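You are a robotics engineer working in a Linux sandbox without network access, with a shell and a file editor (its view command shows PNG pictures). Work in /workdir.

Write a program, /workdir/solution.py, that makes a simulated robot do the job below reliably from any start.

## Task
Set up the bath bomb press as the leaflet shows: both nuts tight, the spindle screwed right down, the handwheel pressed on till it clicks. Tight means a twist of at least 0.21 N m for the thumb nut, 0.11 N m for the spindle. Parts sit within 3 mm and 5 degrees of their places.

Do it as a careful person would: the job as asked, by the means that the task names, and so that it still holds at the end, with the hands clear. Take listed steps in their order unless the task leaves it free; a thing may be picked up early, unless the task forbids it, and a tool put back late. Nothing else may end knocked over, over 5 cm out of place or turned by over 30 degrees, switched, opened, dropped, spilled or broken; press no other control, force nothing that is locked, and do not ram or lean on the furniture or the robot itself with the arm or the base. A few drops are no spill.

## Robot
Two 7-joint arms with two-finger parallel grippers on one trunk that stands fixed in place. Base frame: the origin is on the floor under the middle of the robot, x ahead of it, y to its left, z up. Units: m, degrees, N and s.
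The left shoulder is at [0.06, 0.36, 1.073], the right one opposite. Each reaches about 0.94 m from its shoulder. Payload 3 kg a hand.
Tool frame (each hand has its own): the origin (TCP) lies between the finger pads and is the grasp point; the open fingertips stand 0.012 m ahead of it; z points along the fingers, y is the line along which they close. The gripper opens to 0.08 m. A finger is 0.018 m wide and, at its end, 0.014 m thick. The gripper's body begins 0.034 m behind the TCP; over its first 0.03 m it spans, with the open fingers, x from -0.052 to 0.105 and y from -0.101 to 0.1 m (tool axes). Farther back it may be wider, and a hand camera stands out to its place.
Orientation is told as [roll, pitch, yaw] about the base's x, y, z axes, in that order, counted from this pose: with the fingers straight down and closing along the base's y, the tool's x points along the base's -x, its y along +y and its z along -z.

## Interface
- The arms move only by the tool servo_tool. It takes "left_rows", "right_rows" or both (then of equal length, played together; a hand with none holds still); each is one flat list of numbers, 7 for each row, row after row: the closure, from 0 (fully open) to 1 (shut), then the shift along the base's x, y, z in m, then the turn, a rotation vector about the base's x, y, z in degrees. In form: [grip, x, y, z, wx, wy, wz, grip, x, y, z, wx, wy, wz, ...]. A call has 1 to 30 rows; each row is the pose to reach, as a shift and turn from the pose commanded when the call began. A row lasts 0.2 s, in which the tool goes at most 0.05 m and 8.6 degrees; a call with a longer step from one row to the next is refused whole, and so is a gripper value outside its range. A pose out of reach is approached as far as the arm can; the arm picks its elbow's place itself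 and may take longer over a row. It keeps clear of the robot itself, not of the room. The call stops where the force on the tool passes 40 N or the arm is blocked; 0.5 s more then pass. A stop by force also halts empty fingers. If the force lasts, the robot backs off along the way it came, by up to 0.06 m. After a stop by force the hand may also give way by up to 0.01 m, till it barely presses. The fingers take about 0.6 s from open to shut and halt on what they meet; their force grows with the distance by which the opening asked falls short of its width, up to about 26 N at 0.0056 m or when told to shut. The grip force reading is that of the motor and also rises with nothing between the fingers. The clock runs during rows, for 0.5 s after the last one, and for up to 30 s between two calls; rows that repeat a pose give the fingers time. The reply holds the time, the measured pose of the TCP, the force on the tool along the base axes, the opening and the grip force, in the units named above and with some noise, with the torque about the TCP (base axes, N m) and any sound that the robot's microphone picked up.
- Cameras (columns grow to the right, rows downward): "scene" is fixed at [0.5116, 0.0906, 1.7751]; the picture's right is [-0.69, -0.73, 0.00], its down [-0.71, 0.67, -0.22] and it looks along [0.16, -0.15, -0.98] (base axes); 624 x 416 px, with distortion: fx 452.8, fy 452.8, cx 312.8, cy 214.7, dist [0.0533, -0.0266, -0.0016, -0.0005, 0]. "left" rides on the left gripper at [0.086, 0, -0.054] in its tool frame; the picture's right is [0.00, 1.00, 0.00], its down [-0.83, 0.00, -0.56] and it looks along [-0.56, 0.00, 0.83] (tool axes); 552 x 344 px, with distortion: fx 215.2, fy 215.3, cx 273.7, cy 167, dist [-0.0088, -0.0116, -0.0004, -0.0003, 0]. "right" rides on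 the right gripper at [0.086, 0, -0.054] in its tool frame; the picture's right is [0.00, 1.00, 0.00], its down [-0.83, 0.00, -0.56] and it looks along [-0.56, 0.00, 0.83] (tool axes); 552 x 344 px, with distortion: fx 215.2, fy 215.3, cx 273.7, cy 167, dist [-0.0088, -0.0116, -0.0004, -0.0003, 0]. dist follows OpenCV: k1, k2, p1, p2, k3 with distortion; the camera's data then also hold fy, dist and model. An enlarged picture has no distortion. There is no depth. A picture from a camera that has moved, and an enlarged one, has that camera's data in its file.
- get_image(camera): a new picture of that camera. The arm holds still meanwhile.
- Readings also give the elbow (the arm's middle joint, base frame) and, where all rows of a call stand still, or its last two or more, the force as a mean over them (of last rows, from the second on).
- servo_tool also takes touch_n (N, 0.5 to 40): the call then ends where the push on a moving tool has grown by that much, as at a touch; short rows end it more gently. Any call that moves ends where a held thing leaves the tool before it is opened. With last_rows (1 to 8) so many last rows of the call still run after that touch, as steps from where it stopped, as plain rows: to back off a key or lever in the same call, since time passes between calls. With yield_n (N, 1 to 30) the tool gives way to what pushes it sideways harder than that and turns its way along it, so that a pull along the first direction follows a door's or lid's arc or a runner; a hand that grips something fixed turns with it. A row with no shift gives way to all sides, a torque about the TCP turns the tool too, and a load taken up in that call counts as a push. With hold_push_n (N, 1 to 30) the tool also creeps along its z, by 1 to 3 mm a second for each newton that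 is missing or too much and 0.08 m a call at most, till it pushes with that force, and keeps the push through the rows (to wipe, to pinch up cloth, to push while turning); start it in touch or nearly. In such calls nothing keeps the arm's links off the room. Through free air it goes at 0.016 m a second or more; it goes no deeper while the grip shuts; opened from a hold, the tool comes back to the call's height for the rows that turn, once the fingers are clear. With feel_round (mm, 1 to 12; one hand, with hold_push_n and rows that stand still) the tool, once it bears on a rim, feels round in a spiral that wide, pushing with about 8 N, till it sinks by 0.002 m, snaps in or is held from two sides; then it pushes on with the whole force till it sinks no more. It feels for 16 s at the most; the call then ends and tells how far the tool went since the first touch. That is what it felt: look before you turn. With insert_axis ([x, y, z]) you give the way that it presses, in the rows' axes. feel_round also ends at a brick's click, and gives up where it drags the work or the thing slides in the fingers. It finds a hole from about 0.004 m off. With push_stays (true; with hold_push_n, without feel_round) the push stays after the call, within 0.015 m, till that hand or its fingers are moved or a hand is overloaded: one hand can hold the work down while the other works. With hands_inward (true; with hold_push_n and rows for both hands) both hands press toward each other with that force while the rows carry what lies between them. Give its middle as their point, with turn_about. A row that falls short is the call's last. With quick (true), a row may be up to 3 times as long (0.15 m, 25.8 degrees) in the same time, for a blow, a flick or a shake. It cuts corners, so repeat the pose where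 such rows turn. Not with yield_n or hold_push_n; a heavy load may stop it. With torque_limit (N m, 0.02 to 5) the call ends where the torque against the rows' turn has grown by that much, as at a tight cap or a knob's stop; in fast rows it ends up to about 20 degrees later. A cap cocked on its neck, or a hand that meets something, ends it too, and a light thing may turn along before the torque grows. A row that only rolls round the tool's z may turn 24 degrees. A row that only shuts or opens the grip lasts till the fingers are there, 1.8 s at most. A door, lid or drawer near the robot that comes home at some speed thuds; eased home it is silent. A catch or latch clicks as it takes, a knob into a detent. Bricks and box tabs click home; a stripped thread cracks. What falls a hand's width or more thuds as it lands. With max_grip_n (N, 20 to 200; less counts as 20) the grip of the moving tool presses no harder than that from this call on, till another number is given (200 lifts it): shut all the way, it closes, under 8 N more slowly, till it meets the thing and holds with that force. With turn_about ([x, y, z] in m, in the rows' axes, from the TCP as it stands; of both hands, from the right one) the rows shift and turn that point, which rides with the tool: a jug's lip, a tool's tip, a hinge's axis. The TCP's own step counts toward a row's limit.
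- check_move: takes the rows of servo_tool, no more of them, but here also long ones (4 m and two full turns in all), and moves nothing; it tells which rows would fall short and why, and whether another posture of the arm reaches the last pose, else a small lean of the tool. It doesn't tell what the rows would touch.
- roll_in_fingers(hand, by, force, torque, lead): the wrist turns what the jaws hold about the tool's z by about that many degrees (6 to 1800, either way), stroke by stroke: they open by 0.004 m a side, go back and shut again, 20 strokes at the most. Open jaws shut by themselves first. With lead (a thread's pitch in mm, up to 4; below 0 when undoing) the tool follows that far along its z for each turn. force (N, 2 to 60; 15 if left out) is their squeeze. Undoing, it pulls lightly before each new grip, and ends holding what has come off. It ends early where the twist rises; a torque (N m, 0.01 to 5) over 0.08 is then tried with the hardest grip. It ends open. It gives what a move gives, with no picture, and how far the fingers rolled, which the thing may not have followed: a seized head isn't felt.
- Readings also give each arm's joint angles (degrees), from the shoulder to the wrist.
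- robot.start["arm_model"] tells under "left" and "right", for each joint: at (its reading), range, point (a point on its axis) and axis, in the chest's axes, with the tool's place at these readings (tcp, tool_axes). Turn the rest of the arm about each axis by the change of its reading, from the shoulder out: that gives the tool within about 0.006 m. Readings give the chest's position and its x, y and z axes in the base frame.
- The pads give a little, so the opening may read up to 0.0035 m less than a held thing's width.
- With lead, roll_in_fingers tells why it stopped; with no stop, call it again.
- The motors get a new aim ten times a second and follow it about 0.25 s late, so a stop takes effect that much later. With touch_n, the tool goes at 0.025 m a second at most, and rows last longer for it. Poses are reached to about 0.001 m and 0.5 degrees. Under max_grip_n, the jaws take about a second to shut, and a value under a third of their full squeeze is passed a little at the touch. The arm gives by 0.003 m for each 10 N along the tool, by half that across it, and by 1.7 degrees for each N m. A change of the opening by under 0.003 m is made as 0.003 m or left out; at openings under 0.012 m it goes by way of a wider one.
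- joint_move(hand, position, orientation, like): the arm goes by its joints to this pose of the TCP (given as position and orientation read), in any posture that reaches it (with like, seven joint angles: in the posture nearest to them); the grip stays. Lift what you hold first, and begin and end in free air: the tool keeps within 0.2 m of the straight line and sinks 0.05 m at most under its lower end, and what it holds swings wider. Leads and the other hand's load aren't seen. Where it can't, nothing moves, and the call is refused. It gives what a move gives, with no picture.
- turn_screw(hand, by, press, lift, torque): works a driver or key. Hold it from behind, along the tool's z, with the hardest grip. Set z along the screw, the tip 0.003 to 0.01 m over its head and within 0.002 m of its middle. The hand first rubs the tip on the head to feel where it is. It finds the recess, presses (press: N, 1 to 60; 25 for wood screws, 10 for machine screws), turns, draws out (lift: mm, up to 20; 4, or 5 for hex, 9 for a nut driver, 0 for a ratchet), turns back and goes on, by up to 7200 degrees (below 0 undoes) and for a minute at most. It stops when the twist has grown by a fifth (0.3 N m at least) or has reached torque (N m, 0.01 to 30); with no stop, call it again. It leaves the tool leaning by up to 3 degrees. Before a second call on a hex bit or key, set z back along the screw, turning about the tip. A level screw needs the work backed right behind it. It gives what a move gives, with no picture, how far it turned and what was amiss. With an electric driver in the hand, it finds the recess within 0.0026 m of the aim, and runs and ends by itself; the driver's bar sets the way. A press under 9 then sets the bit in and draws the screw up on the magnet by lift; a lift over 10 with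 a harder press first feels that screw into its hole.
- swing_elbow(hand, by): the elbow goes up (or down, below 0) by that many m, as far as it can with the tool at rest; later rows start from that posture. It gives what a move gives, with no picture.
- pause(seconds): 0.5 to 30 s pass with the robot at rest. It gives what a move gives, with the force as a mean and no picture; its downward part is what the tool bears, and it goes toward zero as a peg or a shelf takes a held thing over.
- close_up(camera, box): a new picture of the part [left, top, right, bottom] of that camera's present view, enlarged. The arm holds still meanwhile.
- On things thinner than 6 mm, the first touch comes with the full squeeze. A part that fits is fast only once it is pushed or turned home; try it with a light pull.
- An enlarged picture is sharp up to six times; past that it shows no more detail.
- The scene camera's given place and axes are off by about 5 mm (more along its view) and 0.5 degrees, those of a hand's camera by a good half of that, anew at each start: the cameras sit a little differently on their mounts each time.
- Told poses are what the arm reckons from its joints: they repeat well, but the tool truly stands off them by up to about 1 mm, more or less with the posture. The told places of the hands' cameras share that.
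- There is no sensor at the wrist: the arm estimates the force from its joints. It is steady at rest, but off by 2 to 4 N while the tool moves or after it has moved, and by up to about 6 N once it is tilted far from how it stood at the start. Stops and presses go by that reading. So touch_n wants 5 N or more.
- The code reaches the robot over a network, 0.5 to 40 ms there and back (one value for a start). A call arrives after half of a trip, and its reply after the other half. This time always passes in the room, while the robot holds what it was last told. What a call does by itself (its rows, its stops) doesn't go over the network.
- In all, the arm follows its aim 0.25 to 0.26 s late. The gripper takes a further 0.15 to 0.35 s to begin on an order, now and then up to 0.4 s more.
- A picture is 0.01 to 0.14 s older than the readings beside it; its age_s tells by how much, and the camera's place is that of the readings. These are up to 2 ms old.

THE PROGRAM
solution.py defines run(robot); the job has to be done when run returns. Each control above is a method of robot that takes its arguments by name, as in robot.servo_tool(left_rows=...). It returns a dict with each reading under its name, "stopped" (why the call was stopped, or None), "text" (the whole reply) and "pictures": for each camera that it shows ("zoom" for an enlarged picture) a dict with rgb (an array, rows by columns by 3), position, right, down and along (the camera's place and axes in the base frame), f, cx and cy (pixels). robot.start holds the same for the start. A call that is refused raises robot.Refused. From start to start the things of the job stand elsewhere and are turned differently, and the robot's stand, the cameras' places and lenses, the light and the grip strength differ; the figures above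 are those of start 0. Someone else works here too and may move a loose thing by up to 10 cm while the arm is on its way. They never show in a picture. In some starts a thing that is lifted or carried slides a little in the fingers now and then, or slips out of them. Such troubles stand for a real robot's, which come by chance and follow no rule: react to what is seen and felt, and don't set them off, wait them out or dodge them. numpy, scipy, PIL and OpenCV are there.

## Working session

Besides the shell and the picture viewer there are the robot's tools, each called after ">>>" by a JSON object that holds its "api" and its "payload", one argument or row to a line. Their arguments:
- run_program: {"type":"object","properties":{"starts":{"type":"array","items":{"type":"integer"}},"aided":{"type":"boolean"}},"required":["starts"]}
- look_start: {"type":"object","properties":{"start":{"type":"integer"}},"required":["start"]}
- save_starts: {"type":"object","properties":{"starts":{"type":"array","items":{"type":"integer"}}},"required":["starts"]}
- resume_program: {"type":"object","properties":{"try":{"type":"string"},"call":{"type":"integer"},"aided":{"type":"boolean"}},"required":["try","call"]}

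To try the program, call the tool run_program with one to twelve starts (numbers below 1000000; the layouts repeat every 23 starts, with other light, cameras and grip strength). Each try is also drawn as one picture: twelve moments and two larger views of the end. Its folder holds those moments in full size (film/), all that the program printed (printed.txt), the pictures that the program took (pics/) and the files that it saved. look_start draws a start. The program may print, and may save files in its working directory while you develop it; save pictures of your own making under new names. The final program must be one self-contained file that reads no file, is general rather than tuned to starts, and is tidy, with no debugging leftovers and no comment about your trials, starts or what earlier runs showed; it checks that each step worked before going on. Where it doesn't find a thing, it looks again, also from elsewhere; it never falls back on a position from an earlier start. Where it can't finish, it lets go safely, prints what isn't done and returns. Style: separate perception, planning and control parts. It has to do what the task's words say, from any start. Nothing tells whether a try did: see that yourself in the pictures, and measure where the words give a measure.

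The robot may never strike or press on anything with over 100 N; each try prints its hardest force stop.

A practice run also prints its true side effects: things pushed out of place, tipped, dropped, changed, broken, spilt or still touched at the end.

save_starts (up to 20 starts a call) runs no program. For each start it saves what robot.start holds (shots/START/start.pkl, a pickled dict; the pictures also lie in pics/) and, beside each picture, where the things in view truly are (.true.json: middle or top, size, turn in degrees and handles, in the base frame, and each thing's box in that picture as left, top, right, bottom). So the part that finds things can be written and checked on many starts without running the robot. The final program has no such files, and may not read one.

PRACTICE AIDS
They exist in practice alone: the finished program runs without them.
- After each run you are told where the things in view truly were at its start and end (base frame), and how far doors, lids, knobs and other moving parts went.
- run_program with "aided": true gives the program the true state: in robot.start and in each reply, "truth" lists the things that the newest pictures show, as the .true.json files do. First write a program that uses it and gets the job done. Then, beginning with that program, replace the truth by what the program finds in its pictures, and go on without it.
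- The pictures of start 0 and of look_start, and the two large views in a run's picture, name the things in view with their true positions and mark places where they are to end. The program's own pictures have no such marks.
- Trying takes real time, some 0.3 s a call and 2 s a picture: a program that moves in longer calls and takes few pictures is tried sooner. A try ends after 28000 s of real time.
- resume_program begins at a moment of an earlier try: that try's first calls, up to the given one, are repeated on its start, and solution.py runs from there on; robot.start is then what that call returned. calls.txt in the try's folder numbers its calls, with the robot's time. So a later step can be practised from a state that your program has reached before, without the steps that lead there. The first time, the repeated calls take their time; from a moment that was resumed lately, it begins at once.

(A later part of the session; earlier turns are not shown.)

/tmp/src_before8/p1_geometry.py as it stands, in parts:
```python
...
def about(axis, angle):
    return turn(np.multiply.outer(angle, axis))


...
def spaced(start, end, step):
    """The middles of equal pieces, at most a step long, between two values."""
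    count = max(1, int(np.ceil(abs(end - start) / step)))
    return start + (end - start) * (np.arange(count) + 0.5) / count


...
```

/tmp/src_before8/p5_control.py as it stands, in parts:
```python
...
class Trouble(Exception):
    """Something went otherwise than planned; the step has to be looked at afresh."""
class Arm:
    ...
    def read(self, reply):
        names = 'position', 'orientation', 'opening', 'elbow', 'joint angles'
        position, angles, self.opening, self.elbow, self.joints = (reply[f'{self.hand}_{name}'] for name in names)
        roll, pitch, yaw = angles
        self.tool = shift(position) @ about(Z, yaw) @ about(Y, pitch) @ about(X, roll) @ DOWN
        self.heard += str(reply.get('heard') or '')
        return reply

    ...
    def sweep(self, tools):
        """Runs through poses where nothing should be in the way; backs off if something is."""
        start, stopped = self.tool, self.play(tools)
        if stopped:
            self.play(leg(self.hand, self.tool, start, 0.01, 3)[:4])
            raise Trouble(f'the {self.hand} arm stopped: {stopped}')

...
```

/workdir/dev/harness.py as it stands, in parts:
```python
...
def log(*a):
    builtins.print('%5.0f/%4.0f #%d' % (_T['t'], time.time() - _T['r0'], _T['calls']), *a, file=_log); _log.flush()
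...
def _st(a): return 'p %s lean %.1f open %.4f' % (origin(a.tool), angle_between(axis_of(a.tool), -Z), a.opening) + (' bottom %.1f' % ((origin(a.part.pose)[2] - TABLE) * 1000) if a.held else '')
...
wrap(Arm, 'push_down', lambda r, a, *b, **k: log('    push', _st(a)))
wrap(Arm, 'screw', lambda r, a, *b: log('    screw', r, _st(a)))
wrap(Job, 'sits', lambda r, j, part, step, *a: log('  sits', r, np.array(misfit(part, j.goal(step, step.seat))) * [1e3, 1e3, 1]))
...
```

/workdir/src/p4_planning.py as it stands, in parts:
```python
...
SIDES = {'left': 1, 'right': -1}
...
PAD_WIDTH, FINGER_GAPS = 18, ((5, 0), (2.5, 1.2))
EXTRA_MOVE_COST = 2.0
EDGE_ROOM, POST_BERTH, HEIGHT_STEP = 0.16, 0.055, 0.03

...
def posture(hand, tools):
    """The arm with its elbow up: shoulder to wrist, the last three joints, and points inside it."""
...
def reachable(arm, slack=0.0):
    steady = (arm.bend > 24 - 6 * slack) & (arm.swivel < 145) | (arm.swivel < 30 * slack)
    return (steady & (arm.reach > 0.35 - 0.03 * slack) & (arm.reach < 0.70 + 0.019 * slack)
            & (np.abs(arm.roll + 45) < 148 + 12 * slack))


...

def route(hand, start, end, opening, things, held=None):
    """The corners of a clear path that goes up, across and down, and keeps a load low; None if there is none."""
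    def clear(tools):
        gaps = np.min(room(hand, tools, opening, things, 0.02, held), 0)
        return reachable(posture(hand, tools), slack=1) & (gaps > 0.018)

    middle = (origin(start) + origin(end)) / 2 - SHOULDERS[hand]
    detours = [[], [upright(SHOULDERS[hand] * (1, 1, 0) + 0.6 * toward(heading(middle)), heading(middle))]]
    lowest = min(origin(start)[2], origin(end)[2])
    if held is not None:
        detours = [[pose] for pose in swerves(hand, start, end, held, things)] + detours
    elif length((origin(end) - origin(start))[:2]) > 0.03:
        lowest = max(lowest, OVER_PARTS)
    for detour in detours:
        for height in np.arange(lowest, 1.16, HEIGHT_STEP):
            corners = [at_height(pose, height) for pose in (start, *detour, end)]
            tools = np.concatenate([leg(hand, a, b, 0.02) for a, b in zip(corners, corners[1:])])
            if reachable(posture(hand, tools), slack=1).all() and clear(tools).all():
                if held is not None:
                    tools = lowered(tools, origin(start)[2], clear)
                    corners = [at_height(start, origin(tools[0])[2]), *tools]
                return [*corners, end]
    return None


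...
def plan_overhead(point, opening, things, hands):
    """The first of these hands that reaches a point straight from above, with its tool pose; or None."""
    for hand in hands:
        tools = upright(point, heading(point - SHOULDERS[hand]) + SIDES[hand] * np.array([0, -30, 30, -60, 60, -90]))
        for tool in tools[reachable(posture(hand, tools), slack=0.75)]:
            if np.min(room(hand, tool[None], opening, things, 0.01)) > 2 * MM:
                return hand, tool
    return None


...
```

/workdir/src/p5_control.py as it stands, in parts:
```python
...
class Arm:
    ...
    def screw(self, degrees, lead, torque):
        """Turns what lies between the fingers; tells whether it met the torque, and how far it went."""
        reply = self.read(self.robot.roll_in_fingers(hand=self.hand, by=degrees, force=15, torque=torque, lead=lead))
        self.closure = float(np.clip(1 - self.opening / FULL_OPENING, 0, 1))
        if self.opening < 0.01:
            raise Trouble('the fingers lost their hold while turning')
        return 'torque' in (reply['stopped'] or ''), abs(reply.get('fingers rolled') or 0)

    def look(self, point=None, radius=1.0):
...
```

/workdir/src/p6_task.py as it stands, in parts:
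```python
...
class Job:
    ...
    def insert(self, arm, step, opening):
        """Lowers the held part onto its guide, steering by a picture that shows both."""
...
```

>>> {"api": "run_program", "payload": {
  "starts": [37,23,25,27,28,29],
  "aided": true
}}

```text
start 37: the program ran to its end; ended at 1302 s after 472 calls; force stops 0; side effects: none; picture: runs/045_start37/film.png
truly, at the start (base frame, m): press stand middle [0.699, 0.002, 0.822], turned -123.0 degrees; pink mold cup middle [0.616, 0.27, 0.762], turned -100.0 degrees; mold sleeve middle [0.755, 0.394, 0.779], turned -49.0 degrees; purple plunger middle [0.812, 0.2, 0.787], turned -103.0 degrees; crossbar middle [0.758, -0.275, 0.768], turned -90.0 degrees; thumb nut middle [0.677, -0.197, 0.757], turned -64.0 degrees; thumb nut middle [0.702, -0.294, 0.757], turned 139.0 degrees; spindle middle [0.873, -0.237, 0.764], turned 94.0 degrees; black handwheel middle [0.866, -0.357, 0.763], turned 26.0 degrees; parts board middle [0.758, -0.275, 0.765], turned -90.0 degrees; parts board middle [0.762, 0.296, 0.745], turned -99.0 degrees
truly, at the end (base frame, m): press stand middle [0.672, -0.007, 0.822], turned -123.0 degrees; pink mold cup middle [0.672, -0.006, 0.77], turned -171.0 degrees; mold sleeve middle [0.672, -0.006, 0.789], turned -112.0 degrees; purple plunger middle [0.672, -0.006, 0.823], turned -158.0 degrees; crossbar middle [0.672, -0.006, 0.883], turned -123.0 degrees; thumb nut middle [0.633, -0.067, 0.894], turned -2.0 degrees; thumb nut middle [0.711, 0.054, 0.894], turned 157.0 degrees; spindle middle [0.672, -0.006, 0.892], turned -94.0 degrees; black handwheel middle [0.672, -0.006, 0.926], turned 63.0 degrees
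The press is set up.

start 23: the program ran to its end; ended at 1245 s after 444 calls; force stops 0; side effects: none; picture: runs/045_start23/film.png
truly, at the start (base frame, m): press stand middle [0.711, -0.065, 0.822], turned -177.0 degrees; pink mold cup middle [0.589, 0.139, 0.756], turned -39.0 degrees; mold sleeve middle [0.761, 0.291, 0.779], turned -10.0 degrees; purple plunger middle [0.795, 0.118, 0.787], turned 138.0 degrees; crossbar middle [0.758, -0.325, 0.768], turned -90.0 degrees; thumb nut middle [0.675, -0.245, 0.757], turned 42.0 degrees; thumb nut middle [0.705, -0.322, 0.757], turned -19.0 degrees; spindle middle [0.869, -0.299, 0.764], turned 73.0 degrees; black handwheel middle [0.826, -0.43, 0.763], turned -16.0 degrees; parts board middle [0.733, 0.211, 0.745], turned -85.0 degrees; parts board middle [0.758, -0.325, 0.765], turned -90.0 degrees
truly, at the end (base frame, m): press stand middle [0.698, -0.075, 0.822], turned -177.0 degrees; pink mold cup middle [0.698, -0.075, 0.77], turned -61.0 degrees; mold sleeve middle [0.699, -0.075, 0.789], turned -24.0 degrees; purple plunger middle [0.7, -0.075, 0.823], turned 131.0 degrees; crossbar middle [0.697, -0.074, 0.883], turned -177.0 degrees; thumb nut middle [0.77, -0.071, 0.894], turned 65.0 degrees; thumb nut middle [0.626, -0.078, 0.894], turned -56.0 degrees; spindle middle [0.697, -0.074, 0.892], turned -23.0 degrees; black handwheel middle [0.697, -0.074, 0.926], turned 10.0 degrees
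The press is set up.

start 25: the program ran to its end; ended at 946 s after 363 calls; force stops 0; side effects: none; picture: runs/045_start25/film.png
truly, at the start (base frame, m): press stand middle [0.692, 0.008, 0.822], turned 58.0 degrees; pink mold cup middle [0.609, 0.188, 0.761], turned -110.0 degrees; mold sleeve middle [0.748, 0.439, 0.775], turned 63.0 degrees; purple plunger middle [0.809, 0.227, 0.787], turned -83.0 degrees; crossbar middle [0.747, -0.278, 0.768], turned -96.0 degrees; thumb nut middle [0.793, -0.271, 0.757], turned -12.0 degrees; thumb nut middle [0.675, -0.287, 0.757], turned 144.0 degrees; spindle middle [0.877, -0.26, 0.755], turned 87.0 degrees; black handwheel middle [0.814, -0.398, 0.763], turned -25.0 degrees; parts board middle [0.74, 0.303, 0.745], turned -83.0 degrees; parts board middle [0.747, -0.278, 0.765], turned -96.0 degrees
truly, at the end (base frame, m): press stand middle [0.67, -0.005, 0.822], turned 60.0 degrees; pink mold cup middle [0.67, -0.004, 0.77], turned -95.0 degrees; mold sleeve middle [0.669, -0.004, 0.789], turned 56.0 degrees; purple plunger middle [0.67, -0.004, 0.823], turned -127.0 degrees; crossbar middle [0.671, -0.005, 0.883], turned -120.0 degrees; thumb nut middle [0.706, 0.057, 0.894], turned 36.0 degrees; thumb nut middle [0.633, -0.067, 0.894], turned 143.0 degrees; spindle middle [0.877, -0.26, 0.755], turned 89.0 degrees; black handwheel middle [0.814, -0.398, 0.763], turned -25.0 degrees; parts board middle [0.747, -0.278, 0.765], turned -96.0 degrees
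Trouble: there is no clear path for the right arm.
Trouble: there is no clear path for the right arm.
Trouble: there is no clear path for the right arm.
Trouble: there is no clear path for the right arm.
Trouble: there is no clear path for the right arm.
Trouble: there is no clear path for the right arm.
Trouble: there is no clear path for the right arm.
Trouble: there is no clear path for the right arm.
Trouble: there is no clear path for the right arm.
Trouble: there is no clear path for the right arm.
Trouble: there is no clear path for the right arm.
Trouble: there is no clear path for the right arm.
Not done: second thumb nut tight, spindle screwed down, handwheel pressed on.

start 27: the program ran to its end; ended at 1510 s after 544 calls; force stops 0; side effects: none; picture: runs/045_start27/film.png
truly, at the start (base frame, m): press stand middle [0.784, -0.021, 0.822], turned 60.0 degrees; pink mold cup middle [0.645, 0.326, 0.766], turned 113.0 degrees; mold sleeve middle [0.753, 0.375, 0.779], turned -126.0 degrees; purple plunger middle [0.823, 0.179, 0.787], turned -38.0 degrees; crossbar middle [0.758, -0.275, 0.768], turned -90.0 degrees; thumb nut middle [0.631, -0.222, 0.753], turned -34.0 degrees; thumb nut middle [0.602, -0.296, 0.747], turned -167.0 degrees; spindle middle [0.866, -0.207, 0.764], turned -128.0 degrees; black handwheel middle [0.838, -0.33, 0.763], turned -90.0 degrees; parts board middle [0.755, 0.269, 0.745], turned -93.0 degrees; parts board middle [0.758, -0.275, 0.765], turned -90.0 degrees
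truly, at the end (base frame, m): press stand middle [0.687, -0.036, 0.822], turned 56.0 degrees; pink mold cup middle [0.687, -0.035, 0.77], turned 55.0 degrees; mold sleeve middle [0.687, -0.035, 0.789], turned 177.0 degrees; purple plunger middle [0.687, -0.035, 0.823], turned -101.0 degrees; crossbar middle [0.688, -0.036, 0.883], turned -124.0 degrees; thumb nut middle [0.648, -0.096, 0.894], turned 94.0 degrees; thumb nut middle [0.727, 0.024, 0.894], turned 97.0 degrees; spindle middle [0.688, -0.036, 0.892], turned -2.0 degrees; black handwheel middle [0.688, -0.036, 0.926], turned -59.0 degrees
Trouble: the spindle has been moved.
The press is set up.

start 28: the program ran to its end; ended at 1378 s after 491 calls; force stops 0; side effects: none; picture: runs/045_start28/film.png
truly, at the start (base frame, m): press stand middle [0.751, 0.046, 0.822], turned -109.0 degrees; pink mold cup middle [0.622, 0.234, 0.762], turned 12.0 degrees; mold sleeve middle [0.77, 0.468, 0.774], turned -158.0 degrees; purple plunger middle [0.802, 0.132, 0.766], turned 163.0 degrees; crossbar middle [0.753, -0.216, 0.768], turned -86.0 degrees; thumb nut middle [0.629, -0.153, 0.757], turned 0.0 degrees; thumb nut middle [0.69, -0.266, 0.757], turned -19.0 degrees; spindle middle [0.805, -0.222, 0.764], turned 21.0 degrees; black handwheel middle [0.849, -0.294, 0.763], turned 55.0 degrees; parts board middle [0.753, -0.216, 0.765], turned -86.0 degrees; parts board middle [0.758, 0.325, 0.745], turned -90.0 degrees
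truly, at the end (base frame, m): press stand middle [0.665, 0.018, 0.822], turned -115.0 degrees; pink mold cup middle [0.666, 0.018, 0.77], turned 22.0 degrees; mold sleeve middle [0.666, 0.017, 0.789], turned -156.0 degrees; purple plunger middle [0.667, 0.017, 0.823], turned -70.0 degrees; crossbar middle [0.666, 0.017, 0.883], turned -115.0 degrees; thumb nut middle [0.696, 0.083, 0.894], turned 3.0 degrees; thumb nut middle [0.635, -0.048, 0.894], turned -29.0 degrees; spindle middle [0.666, 0.017, 0.892], turned 7.0 degrees; black handwheel middle [0.666, 0.017, 0.926], turned 94.0 degrees
The press is set up.

start 29: the program ran to its end; ended at 1246 s after 450 calls; force stops 0; side effects: none; picture: runs/045_start29/film.png
truly, at the start (base frame, m): press stand middle [0.755, -0.008, 0.822], turned -116.0 degrees; pink mold cup middle [0.619, 0.223, 0.761], turned 17.0 degrees; mold sleeve middle [0.725, 0.377, 0.779], turned -120.0 degrees; purple plunger middle [0.815, 0.174, 0.787], turned -139.0 degrees; crossbar middle [0.758, -0.283, 0.768], turned -95.0 degrees; thumb nut middle [0.669, -0.218, 0.757], turned 71.0 degrees; thumb nut middle [0.695, -0.303, 0.757], turned 72.0 degrees; spindle middle [0.852, -0.275, 0.764], turned -23.0 degrees; black handwheel middle [0.851, -0.4, 0.763], turned 108.0 degrees; parts board middle [0.758, -0.283, 0.765], turned -95.0 degrees; parts board middle [0.762, 0.284, 0.745], turned -88.0 degrees
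truly, at the end (base frame, m): press stand middle [0.688, -0.028, 0.822], turned -115.0 degrees; pink mold cup middle [0.688, -0.028, 0.77], turned 35.0 degrees; mold sleeve middle [0.689, -0.029, 0.789], turned -178.0 degrees; purple plunger middle [0.689, -0.029, 0.823], turned 176.0 degrees; crossbar middle [0.689, -0.028, 0.883], turned -115.0 degrees; thumb nut middle [0.658, -0.093, 0.894], turned 24.0 degrees; thumb nut middle [0.719, 0.037, 0.894], turned 21.0 degrees; spindle middle [0.689, -0.028, 0.892], turned -147.0 degrees; black handwheel middle [0.689, -0.028, 0.926], turned 154.0 degrees
The press is set up.
```

```bash
cd /workdir && grep -v "in grown" runs/045_start25/log.txt | sed -n '/DONE 5/,$p' | cut -c1-220 | head -60; tail -32 runs/045_start25/calls.txt | head -14; ls runs/045_start25/pics | tail -2; cat runs/045_start25/pics/$(ls runs/045_start25/pics | grep zoom.json | tail -1)
```

```text
  616/ 715 #271 DONE 5
  624/ 721 #276    find  thumb nut [ 0.6752 -0.2857  0.7571] t2 ERR [0.2 1.3 0.1] t0 e0.85 c1.00 n161 o242
  624/ 722 #276   plan thumb nut right cost 0.1 lean 2 w29/39 final True
  634/ 728 #281    refine in pick thumb nut [ 0.6752 -0.2859  0.7572] t1 ERR [0.2 1.1 0.2] t0 by [-0.  -0.2  0.2] e0.79 c0.57 n81 o243 
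  639/ 731 #283     take p [ 0.675  -0.2853  0.7665] lean 0.8 open 0.0273 bottom 9.7
  646/ 741 #287    refine in measure_grip stand [ 0.6706 -0.0034  0.822 ] t0 ERR [ 0.6  1.6 -0. ] t0 by [0.6 1.3 0. ] e0.80 c0.85 n64 o244 
  653/ 750 #290    refine in steadied stand [ 0.6706 -0.0034  0.822 ] t0 ERR [ 0.6  1.6 -0. ] t0 by [-0. -0. -0.] e0.52 c1.00 n81 o245 [array([ 0.21, -1.65, -0.71, -0.  ,  0.03, -0.32])]
  653/ 750 #290    gauge thumb nut [ 0.6333 -0.067   0.9277] t1 ERR [ 0.3  1.  -0.3] t1 e0.82 c0.92 n108 slid [ 0.4 -0.2 -0. ] [-0.1  1.6 -0. ] o250
  658/ 757 #294     creep touched False p [ 0.6335 -0.0656  0.9107] lean 1.6 open 0.0273 bottom 153.9 short [ 0.7  0.7 -2.4]
  669/ 766 #301    refit True thumb nut [ 0.6335 -0.066   0.9019] t1 ERR [ 0.5  1.  -0.1] t0 e0.77 c0.96 n161 o256
  669/ 766 #301   sits True [0.7767 7.3769 0.9686]
  681/ 773 #308    refine in tighten thumb nut [ 0.6337 -0.0664  0.9016] t1 ERR [ 0.7  0.6 -0.4] t0 by [ 0.2 -0.4 -0.3] e0.85 c0.40 n81 o257 
  738/ 848 #313      . roll_in_fingers {'hand': 'right', 'by': 720, 'force': 15, 'torque': 0.3, 'lead': 1.25} fingers rolled: 720.0 | strokes: 6
  738/ 848 #313     screw (False, 720.0) p [ 0.6339 -0.0661  0.9082] lean 0.8 open 0.0452
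  738/ 849 #314    refine in tighten thumb nut [ 0.6338 -0.0665  0.899 ] t1 ERR [0.8 0.5 0. ] t0 by [ 0.1 -0.1 -0. ] e0.86 c0.95 n83 o258 
  794/ 934 #318      . roll_in_fingers {'hand': 'right', 'by': 720, 'force': 15, 'torque': 0.3, 'lead': 1.25} fingers rolled: 720.0 | strokes: 6
  794/ 934 #318     screw (False, 720.0) p [ 0.6327 -0.0664  0.9064] lean 0.5 open 0.0452
  794/ 934 #319    refine in tighten thumb nut [ 0.6339 -0.0665  0.8966] t1 ERR [ 0.9  0.5 -0.4] t0 by [ 0. -0.  0.] e0.86 c0.96 n84 o259 
  849/1018 #323      . roll_in_fingers {'hand': 'right', 'by': 720, 'force': 15, 'torque': 0.3, 'lead': 1.25} fingers rolled: 720.0 | strokes: 6
  849/1018 #323     screw (False, 720.0) p [ 0.6333 -0.0665  0.9029] lean 0.7 open 0.0449
  849/1018 #324    refine in tighten thumb nut [ 0.6337 -0.0664  0.8942] t1 ERR [0.7 0.6 0.2] t0 by [-0.2  0.1 -0.3] e0.86 c1.00 n79 o260 
  869/1056 #328      . roll_in_fingers {'hand': 'right', 'by': 360, 'force': 15, 'torque': 0.3, 'lead': 1.25} fingers rolled: 67.0 | strokes: 3 | stopped: the twist at the wrist rose to the torque asked for
  869/1056 #328     screw (True, 67.0) p [ 0.6329 -0.0666  0.9025] lean 0.4 open 0.0452
  869/1057 #329    refine in tighten thumb nut [ 0.6338 -0.0665  0.8942] t1 ERR [0.8 0.5 0.2] t0 by [ 0.1 -0.  -0. ] e0.84 c0.97 n78 o261 
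  900/1117 #331      . roll_in_fingers {'hand': 'right', 'by': 360, 'force': 15, 'torque': 0.3, 'lead': 1.25} fingers rolled: 92.0 | strokes: 4 | stopped: the twist at the wrist rose to the torque asked for
  900/1117 #331     screw (True, 92.0) p [ 0.6327 -0.0673  0.9037] lean 0.3 open 0.0444
  903/1119 #333 PRINT Trouble: there is no clear path for the right arm.
  908/1123 #336 PRINT Trouble: there is no clear path for the right arm.
  912/1126 #339 PRINT Trouble: there is no clear path for the right arm.
  917/1128 #342   JM [19.099999999999994, 17.98622872014968, 0, 100.8, 27.9, 62.8, 113.2] [62.6, 25.2, -40.8, 101.4, 18.8, 60.4, 118.7]
  917/1128 #342 PRINT Trouble: there is no clear path for the right arm.
  921/1131 #345   JM [21.900000000000006, 19.076275402424262, 0, 101.4, 18.9, 60.4, 118.7] [62.7, 25.2, -40.8, 101.4, 18.9, 60.4, 118.7]
  921/1131 #345 PRINT Trouble: there is no clear path for the right arm.
  925/1134 #348   JM [21.900000000000006, 19.076275402424262, 0, 101.4, 18.9, 60.4, 118.7] [62.7, 25.2, -40.8, 101.4, 18.9, 60.4, 118.7]
  925/1134 #348 PRINT Trouble: there is no clear path for the right arm.
  925/1134 #348 PRINT Trouble: there is no clear path for the right arm.
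  930/1137 #351   JM [21.900000000000006, 19.076275402424262, 0, 101.4, 18.9, 60.4, 118.7] [62.7, 25.2, -40.8, 101.4, 18.9, 60.4, 118.7]
  930/1137 #351 PRINT Trouble: there is no clear path for the right arm.
  934/1139 #354   JM [21.900000000000006, 19.076275402424262, 0, 101.4, 18.9, 60.4, 118.7] [62.7, 25.2, -40.8, 101.4, 18.9, 60.4, 118.7]
  934/1140 #354 PRINT Trouble: there is no clear path for the right arm.
  938/1142 #357   JM [21.900000000000006, 19.076275402424262, 0, 101.4, 18.9, 60.4, 118.7] [62.7, 25.2, -40.8, 101.4, 18.9, 60.4, 118.7]
  938/1142 #357 PRINT Trouble: there is no clear path for the right arm.
  942/1145 #360   JM [21.900000000000006, 19.076275402424262, 0, 101.4, 18.9, 60.4, 118.7] [62.7, 25.2, -40.8, 101.4, 18.9, 60.4, 118.7]
  942/1145 #360 PRINT Trouble: there is no clear path for the right arm.
  946/1148 #363   JM [21.900000000000006, 19.076275402424262, 0, 101.4, 18.9, 60.4, 118.7] [62.7, 25.2, -40.8, 101.4, 18.9, 60.4, 118.7]
  946/1148 #363 PRINT Trouble: there is no clear path for the right arm.
  946/1148 #363 PRINT Not done: second thumb nut tight, spindle screwed down, handwheel pressed on.
332 901.6 s servo_tool
333 903.1 s servo_tool
334 905.1 s pause
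335 906.6 s pause
336 907.9 s servo_tool
337 909.8 s pause
338 911.3 s pause
339 912.5 s servo_tool
340 914.4 s pause
341 915.9 s pause
342 917.0 s joint_move
343 918.9 s pause
344 920.4 s pause
345 921.1 s joint_move
374_zoom.json
374_zoom.png
{"position": [0.5484, -0.0505, 0.9565], "right": [0.1868, 0.9825, -0.0034], "down": [0.8138, -0.1526, 0.5608], "along": [0.5504, -0.1075, -0.828], "f": 643.1, "cx": 270.2, "cy": -66.4, "age_s": 0.025}
```

View /workdir/runs/045_start25/film.png

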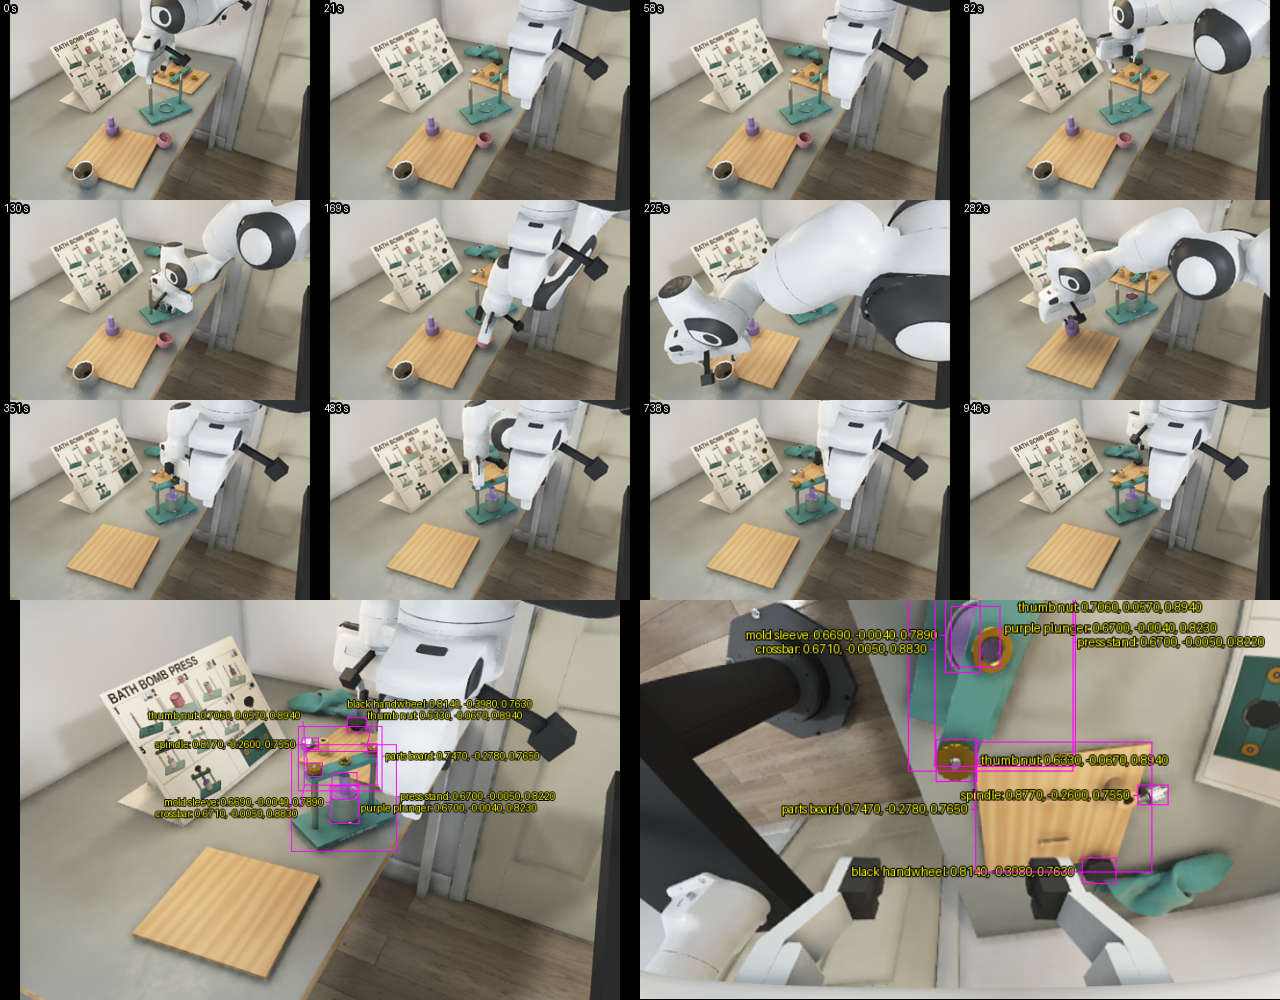

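```bash
cd /workdir && python3 - <<'E'
import sys; sys.path.insert(0,'dev'); from sub import *
sub(4,"0.70 + 0.019 * slack)","0.70 + 0.019 * min(slack, 1))")
sub(4,'''def route(hand, start, end, opening, things, held=None):
    """The corners of a clear path that goes up, across and down, and keeps a load low; None if there is none."""
''','''def route(hand, start, end, opening, things, held=None, slack=1.0):
    """The corners of a clear path that goes up, across and down, and keeps a load low; None if there is none."""
''')
sub(4,"        return reachable(posture(hand, tools), slack=1) & (gaps > 0.018)","        return reachable(posture(hand, tools), slack) & (gaps > 0.018 / slack)")
sub(4,"            if reachable(posture(hand, tools), slack=1).all() and clear(tools).all():","            if reachable(posture(hand, tools), slack).all() and clear(tools).all():")
sub(4,"""                return [*corners, end]
    return None
""","""                return [*corners, end]
    return route(hand, start, end, opening, things, held, LAST_SLACK) if slack < LAST_SLACK else None
""")
sub(4,"EXTRA_MOVE_COST = 2.0\n","EXTRA_MOVE_COST, LAST_SLACK = 2.0, 2.6\n")
sub(4,"np.array([0, -30, 30, -60, 60, -90])","np.array([-30, 0, -60, 30, -90, 60])")
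sub(5,"""        reply = self.read(self.robot.roll_in_fingers(""","""        wrist = self.joints[-1]
        reply = self.read(self.robot.roll_in_fingers(""")
sub(5,"""            raise Trouble('the fingers lost their hold while turning')
""","""            raise Trouble('the fingers lost their hold while turning')
        self.sweep(self.tool @ about(Z, SIDES[self.hand] * spaced(0, self.joints[-1] - wrist, 8)))
""")
sub(5,"Turns what lies between the fingers; tells whether it met the torque, and how far it went.","Turns what is in the fingers and unwinds the wrist; tells whether the torque was met, and the turn made.")
E
grep -h -E "screw" runs/045*/log.txt | cut -c16-50 | awk '{printf "%s%s ", $(NF>3?3:2), $4} END{print ""}' | fold -w 200; for k in 37 23 27 28 29; do grep -v "in grown" runs/045_start$k/log.txt | grep -E "plan spin|stand_slide|leant|thud|ELBOW" | cut -c1-140 | grep -v ELBOW; done
```

```text
720.0)p 720.0)p 720.0)p 21.0)p 720.0)p 720.0)p 720.0)p 11.0)p 720.0)p 720.0)p 683.0)p 13.0)p 720.0)p 720.0)p 720.0)p 11.0)p 720.0)p 720.0)p 720.0)p 67.0)p 92.0)p done:second 720.0)p 720.0)p 690.0)p 0)
p 720.0)p 720.0)p 720.0)p 134.0)p 64.0)p 720.0)p 720.0)p 677.0)p 2.0)p 720.0)p 720.0)p 720.0)p 2.0)p 720.0)p 720.0)p 720.0)p 180.0)p 99.0)p 720.0)p 720.0)p 676.0)p 2.0)p 720.0)p 720.0)p 720.0)p 38.0)p
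 720.0)p 720.0)p 720.0)p 22.0)p 720.0)p 720.0)p 720.0)p 2.0)p 720.0)p 720.0)p 689.0)p 39.0)p 720.0)p 720.0)p 720.0)p 2.0)p 720.0)p 720.0)p 677.0)p 2.0)p 
   97/ 129 #65   stand_slide [-0.03  -0.015  0.   ]
  149/ 162 #85   stand_slide [-0.005 -0.005  0.   ]
  882/1075 #334   plan spindle right cost 2.3 lean 15 w28/38 final False
  929/1111 #353   plan spindle right cost 2.4 lean 45 w28/38 final True
   99/ 135 #64   stand_slide [-0.015 -0.01   0.   ]
  151/ 169 #83   stand_slide [ 0.    -0.005  0.   ]
  887/1109 #334   plan spindle right cost 3.2 lean 38 w28/38 final True
   94/ 120 #63   stand_slide [-0.1   -0.015  0.   ]
  146/ 157 #81   stand_slide [-0.01  0.    0.  ]
  989/1256 #356   plan spindle right cost 2.0 lean 13 w28/38 final False
 1042/1293 #376   plan spindle right cost 2.4 lean 45 w28/38 final True
 1106/1352 #409   plan spindle right cost 0.2 lean 0 w28/38 final False
 1157/1391 #430   plan spindle right cost 2.4 lean 45 w28/38 final True
   94/ 120 #65   stand_slide [-0.09  -0.035  0.   ]
  145/ 158 #85   stand_slide [-0.01  0.    0.  ]
 1002/1234 #372   plan spindle right cost 5.5 lean 30 w28/38 final True
   90/ 134 #62   stand_slide [-0.07  -0.025  0.   ]
  145/ 173 #83   stand_slide [-0.005 -0.005  0.   ]
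  880/1063 #336   plan spindle right cost 6.1 lean 30 w28/38 final True
```

```bash
cd /workdir && python3 - <<'E'
import sys; sys.path.insert(0,'dev'); from sub import *
sub(4,"(gaps > 0.018 / slack)","(gaps > 0.018)")
sub('h',"log('    screw', r, _st(a)))","log('    screw', r, _st(a), a.joints))")
E
./build ATTEMPTS=6
```

```text
(no output)
```

>>> {"api": "run_program", "payload": {
  "starts": [25,30,31,32,33,38],
  "aided": true
}}

```text
start 25: the program ran to its end; ended at 1477 s after 528 calls; force stops 0; side effects: none; picture: runs/046_start25/film.png
truly, at the start (base frame, m): press stand middle [0.692, 0.008, 0.822], turned 58.0 degrees; pink mold cup middle [0.609, 0.188, 0.761], turned -110.0 degrees; mold sleeve middle [0.748, 0.439, 0.775], turned 63.0 degrees; purple plunger middle [0.809, 0.227, 0.787], turned -83.0 degrees; crossbar middle [0.747, -0.278, 0.768], turned -96.0 degrees; thumb nut middle [0.793, -0.271, 0.757], turned -12.0 degrees; thumb nut middle [0.675, -0.287, 0.757], turned 144.0 degrees; spindle middle [0.877, -0.26, 0.755], turned 87.0 degrees; black handwheel middle [0.814, -0.398, 0.763], turned -25.0 degrees; parts board middle [0.74, 0.303, 0.745], turned -83.0 degrees; parts board middle [0.747, -0.278, 0.765], turned -96.0 degrees
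truly, at the end (base frame, m): press stand middle [0.669, -0.005, 0.822], turned 59.0 degrees; pink mold cup middle [0.67, -0.005, 0.77], turned -102.0 degrees; mold sleeve middle [0.671, -0.005, 0.789], turned -20.0 degrees; purple plunger middle [0.671, -0.005, 0.823], turned -128.0 degrees; crossbar middle [0.67, -0.004, 0.883], turned -121.0 degrees; thumb nut middle [0.706, 0.057, 0.894], turned -42.0 degrees; thumb nut middle [0.633, -0.067, 0.894], turned 145.0 degrees; spindle middle [0.67, -0.004, 0.892], turned 128.0 degrees; black handwheel middle [0.67, -0.004, 0.926], turned 6.0 degrees
The press is set up.

start 30: the program ran to its end; ended at 1282 s after 477 calls; force stops 0; side effects: none; picture: runs/046_start30/film.png
truly, at the start (base frame, m): press stand middle [0.694, 0.052, 0.822], turned -3.0 degrees; pink mold cup middle [0.594, 0.303, 0.756], turned -31.0 degrees; mold sleeve middle [0.804, 0.439, 0.779], turned 156.0 degrees; purple plunger middle [0.817, 0.244, 0.787], turned 165.0 degrees; crossbar middle [0.756, -0.237, 0.768], turned -93.0 degrees; thumb nut middle [0.629, -0.156, 0.75], turned -144.0 degrees; thumb nut middle [0.679, -0.273, 0.757], turned -93.0 degrees; spindle middle [0.882, -0.184, 0.756], turned -13.0 degrees; black handwheel middle [0.819, -0.338, 0.763], turned 86.0 degrees; parts board middle [0.756, -0.237, 0.765], turned -93.0 degrees; parts board middle [0.751, 0.358, 0.745], turned -94.0 degrees
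truly, at the end (base frame, m): press stand middle [0.671, -0.002, 0.822], turned -3.0 degrees; pink mold cup middle [0.671, -0.002, 0.77], turned -39.0 degrees; mold sleeve middle [0.671, -0.001, 0.789], turned 124.0 degrees; purple plunger middle [0.67, 0.0, 0.823], turned 146.0 degrees; crossbar middle [0.672, -0.002, 0.883], turned 177.0 degrees; thumb nut middle [0.599, 0.002, 0.894], turned -96.0 degrees; thumb nut middle [0.743, -0.005, 0.894], turned -127.0 degrees; spindle middle [0.672, -0.002, 0.892], turned -81.0 degrees; black handwheel middle [0.672, -0.002, 0.926], turned 107.0 degrees
The press is set up.

start 31: the program ran to its end; ended at 270 s after 186 calls; force stops 0; side effects: none; picture: runs/046_start31/film.png
truly, at the start (base frame, m): press stand middle [0.748, 0.088, 0.822], turned 176.0 degrees; pink mold cup middle [0.631, 0.272, 0.766], turned 51.0 degrees; mold sleeve middle [0.829, 0.452, 0.779], turned 129.0 degrees; purple plunger middle [0.88, 0.274, 0.782], turned -162.0 degrees; crossbar middle [0.767, -0.189, 0.768], turned -73.0 degrees; thumb nut middle [0.627, -0.223, 0.747], turned -111.0 degrees; thumb nut middle [0.706, -0.222, 0.757], turned 50.0 degrees; spindle middle [0.844, -0.16, 0.764], turned 128.0 degrees; black handwheel middle [0.855, -0.25, 0.763], turned -99.0 degrees; parts board middle [0.74, 0.374, 0.745], turned -87.0 degrees; parts board middle [0.767, -0.189, 0.765], turned -73.0 degrees
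truly, at the end (base frame, m): press stand middle [0.748, 0.088, 0.822], turned 176.0 degrees; pink mold cup middle [0.631, 0.272, 0.766], turned 51.0 degrees; mold sleeve middle [0.829, 0.452, 0.779], turned 129.0 degrees; purple plunger middle [0.88, 0.274, 0.782], turned -162.0 degrees; crossbar middle [0.767, -0.189, 0.768], turned -73.0 degrees; thumb nut middle [0.627, -0.223, 0.747], turned -111.0 degrees; thumb nut middle [0.706, -0.222, 0.757], turned 50.0 degrees; spindle middle [0.844, -0.16, 0.764], turned 128.0 degrees; black handwheel middle [0.855, -0.25, 0.763], turned -99.0 degrees; door middle [0.05, -0.572, 0.999], turned to -0.0 degrees (shut 0.0, open 100.0)
truly, parts that move: door turns from 0 (shut) to 100 (open) degrees: 0 at the start, 0 to 0 on the way, -0 at the end
Trouble: the right arm stopped: stopped in row 12 (right hand): the arm was blocked; the commanded pose is now the measured one.
Trouble: the right arm stopped: stopped in row 17 (right hand): the arm was blocked; the commanded pose is now the measured one.
Trouble: the right arm stopped: stopped in row 12 (right hand): the arm was blocked; the commanded pose is now the measured one.
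Trouble: the right arm stopped: stopped in row 17 (right hand): the arm was blocked; the commanded pose is now the measured one.
Trouble: the right arm stopped: stopped in row 12 (right hand): the arm was blocked; the commanded pose is now the measured one.
Trouble: the right arm stopped: stopped in row 17 (right hand): the arm was blocked (forearm on something outside); the commanded pose is now the measured one.
Not done: cup in the ring, sleeve over the cup, plunger in the sleeve, crossbar on the posts, first thumb nut tight, second thumb nut tight, spindle screwed down, handwheel pressed on.

start 32: the program ran to its end; ended at 1423 s after 499 calls; force stops 0; side effects: none; picture: runs/046_start32/film.png
truly, at the start (base frame, m): press stand middle [0.719, -0.001, 0.822], turned -64.0 degrees; pink mold cup middle [0.643, 0.24, 0.766], turned 81.0 degrees; mold sleeve middle [0.688, 0.426, 0.769], turned -8.0 degrees; purple plunger middle [0.872, 0.156, 0.782], turned -22.0 degrees; crossbar middle [0.76, -0.279, 0.768], turned -94.0 degrees; thumb nut middle [0.71, -0.189, 0.757], turned 46.0 degrees; thumb nut middle [0.704, -0.268, 0.757], turned -84.0 degrees; spindle middle [0.812, -0.228, 0.764], turned -117.0 degrees; black handwheel middle [0.837, -0.339, 0.763], turned -94.0 degrees; parts board middle [0.755, 0.276, 0.745], turned -87.0 degrees; parts board middle [0.76, -0.279, 0.765], turned -94.0 degrees
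truly, at the end (base frame, m): press stand middle [0.718, -0.001, 0.822], turned -64.0 degrees; pink mold cup middle [0.718, -0.001, 0.77], turned 99.0 degrees; mold sleeve middle [0.718, -0.002, 0.789], turned -23.0 degrees; purple plunger middle [0.718, -0.002, 0.823], turned 52.0 degrees; crossbar middle [0.719, -0.001, 0.883], turned -64.0 degrees; thumb nut middle [0.75, -0.065, 0.894], turned 20.0 degrees; thumb nut middle [0.686, 0.064, 0.894], turned -64.0 degrees; spindle middle [0.719, -0.001, 0.892], turned -38.0 degrees; black handwheel middle [0.719, -0.001, 0.926], turned -56.0 degrees
The press is set up.

start 33: the program ran to its end; ended at 1341 s after 472 calls; force stops 0; side effects: none; picture: runs/046_start33/film.png
truly, at the start (base frame, m): press stand middle [0.789, -0.104, 0.822], turned 92.0 degrees; pink mold cup middle [0.784, 0.125, 0.766], turned 125.0 degrees; mold sleeve middle [0.774, 0.327, 0.775], turned 57.0 degrees; purple plunger middle [0.866, 0.11, 0.787], turned 67.0 degrees; crossbar middle [0.808, -0.375, 0.768], turned -90.0 degrees; thumb nut middle [0.741, -0.398, 0.757], turned -110.0 degrees; thumb nut middle [0.654, -0.42, 0.747], turned 11.0 degrees; spindle middle [0.86, -0.352, 0.764], turned 2.0 degrees; black handwheel middle [0.906, -0.428, 0.763], turned 31.0 degrees
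truly, at the end (base frame, m): press stand middle [0.718, -0.07, 0.822], turned 96.0 degrees; pink mold cup middle [0.718, -0.071, 0.77], turned 114.0 degrees; mold sleeve middle [0.718, -0.072, 0.789], turned -60.0 degrees; purple plunger middle [0.718, -0.072, 0.823], turned 31.0 degrees; crossbar middle [0.718, -0.07, 0.883], turned -84.0 degrees; thumb nut middle [0.726, -0.142, 0.894], turned -103.0 degrees; thumb nut middle [0.71, 0.001, 0.894], turned 36.0 degrees; spindle middle [0.718, -0.07, 0.892], turned 163.0 degrees; black handwheel middle [0.718, -0.07, 0.926], turned -9.0 degrees
Trouble: the plunger is not on its guide.
The press is set up.

start 38: the program ran to its end; ended at 1328 s after 506 calls; force stops 0; side effects: none; picture: runs/046_start38/film.png
truly, at the start (base frame, m): press stand middle [0.718, 0.043, 0.822], turned -166.0 degrees; pink mold cup middle [0.611, 0.253, 0.762], turned -42.0 degrees; mold sleeve middle [0.696, 0.374, 0.779], turned -15.0 degrees; purple plunger middle [0.797, 0.216, 0.787], turned 178.0 degrees; crossbar middle [0.758, -0.275, 0.768], turned -90.0 degrees; thumb nut middle [0.696, -0.195, 0.757], turned 42.0 degrees; thumb nut middle [0.652, -0.286, 0.757], turned 144.0 degrees; spindle middle [0.855, -0.27, 0.764], turned -117.0 degrees; black handwheel middle [0.838, -0.33, 0.763], turned -90.0 degrees; parts board middle [0.741, 0.317, 0.745], turned -86.0 degrees; parts board middle [0.758, -0.275, 0.765], turned -90.0 degrees
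truly, at the end (base frame, m): press stand middle [0.68, -0.026, 0.822], turned -169.0 degrees; pink mold cup middle [0.68, -0.026, 0.77], turned -82.0 degrees; mold sleeve middle [0.679, -0.025, 0.789], turned -26.0 degrees; purple plunger middle [0.679, -0.025, 0.823], turned 173.0 degrees; crossbar middle [0.68, -0.026, 0.883], turned -169.0 degrees; thumb nut middle [0.751, -0.012, 0.894], turned 57.0 degrees; thumb nut middle [0.609, -0.04, 0.894], turned 154.0 degrees; spindle middle [0.68, -0.026, 0.892], turned -147.0 degrees; black handwheel middle [0.68, -0.026, 0.926], turned -56.0 degrees
The press is set up.
```

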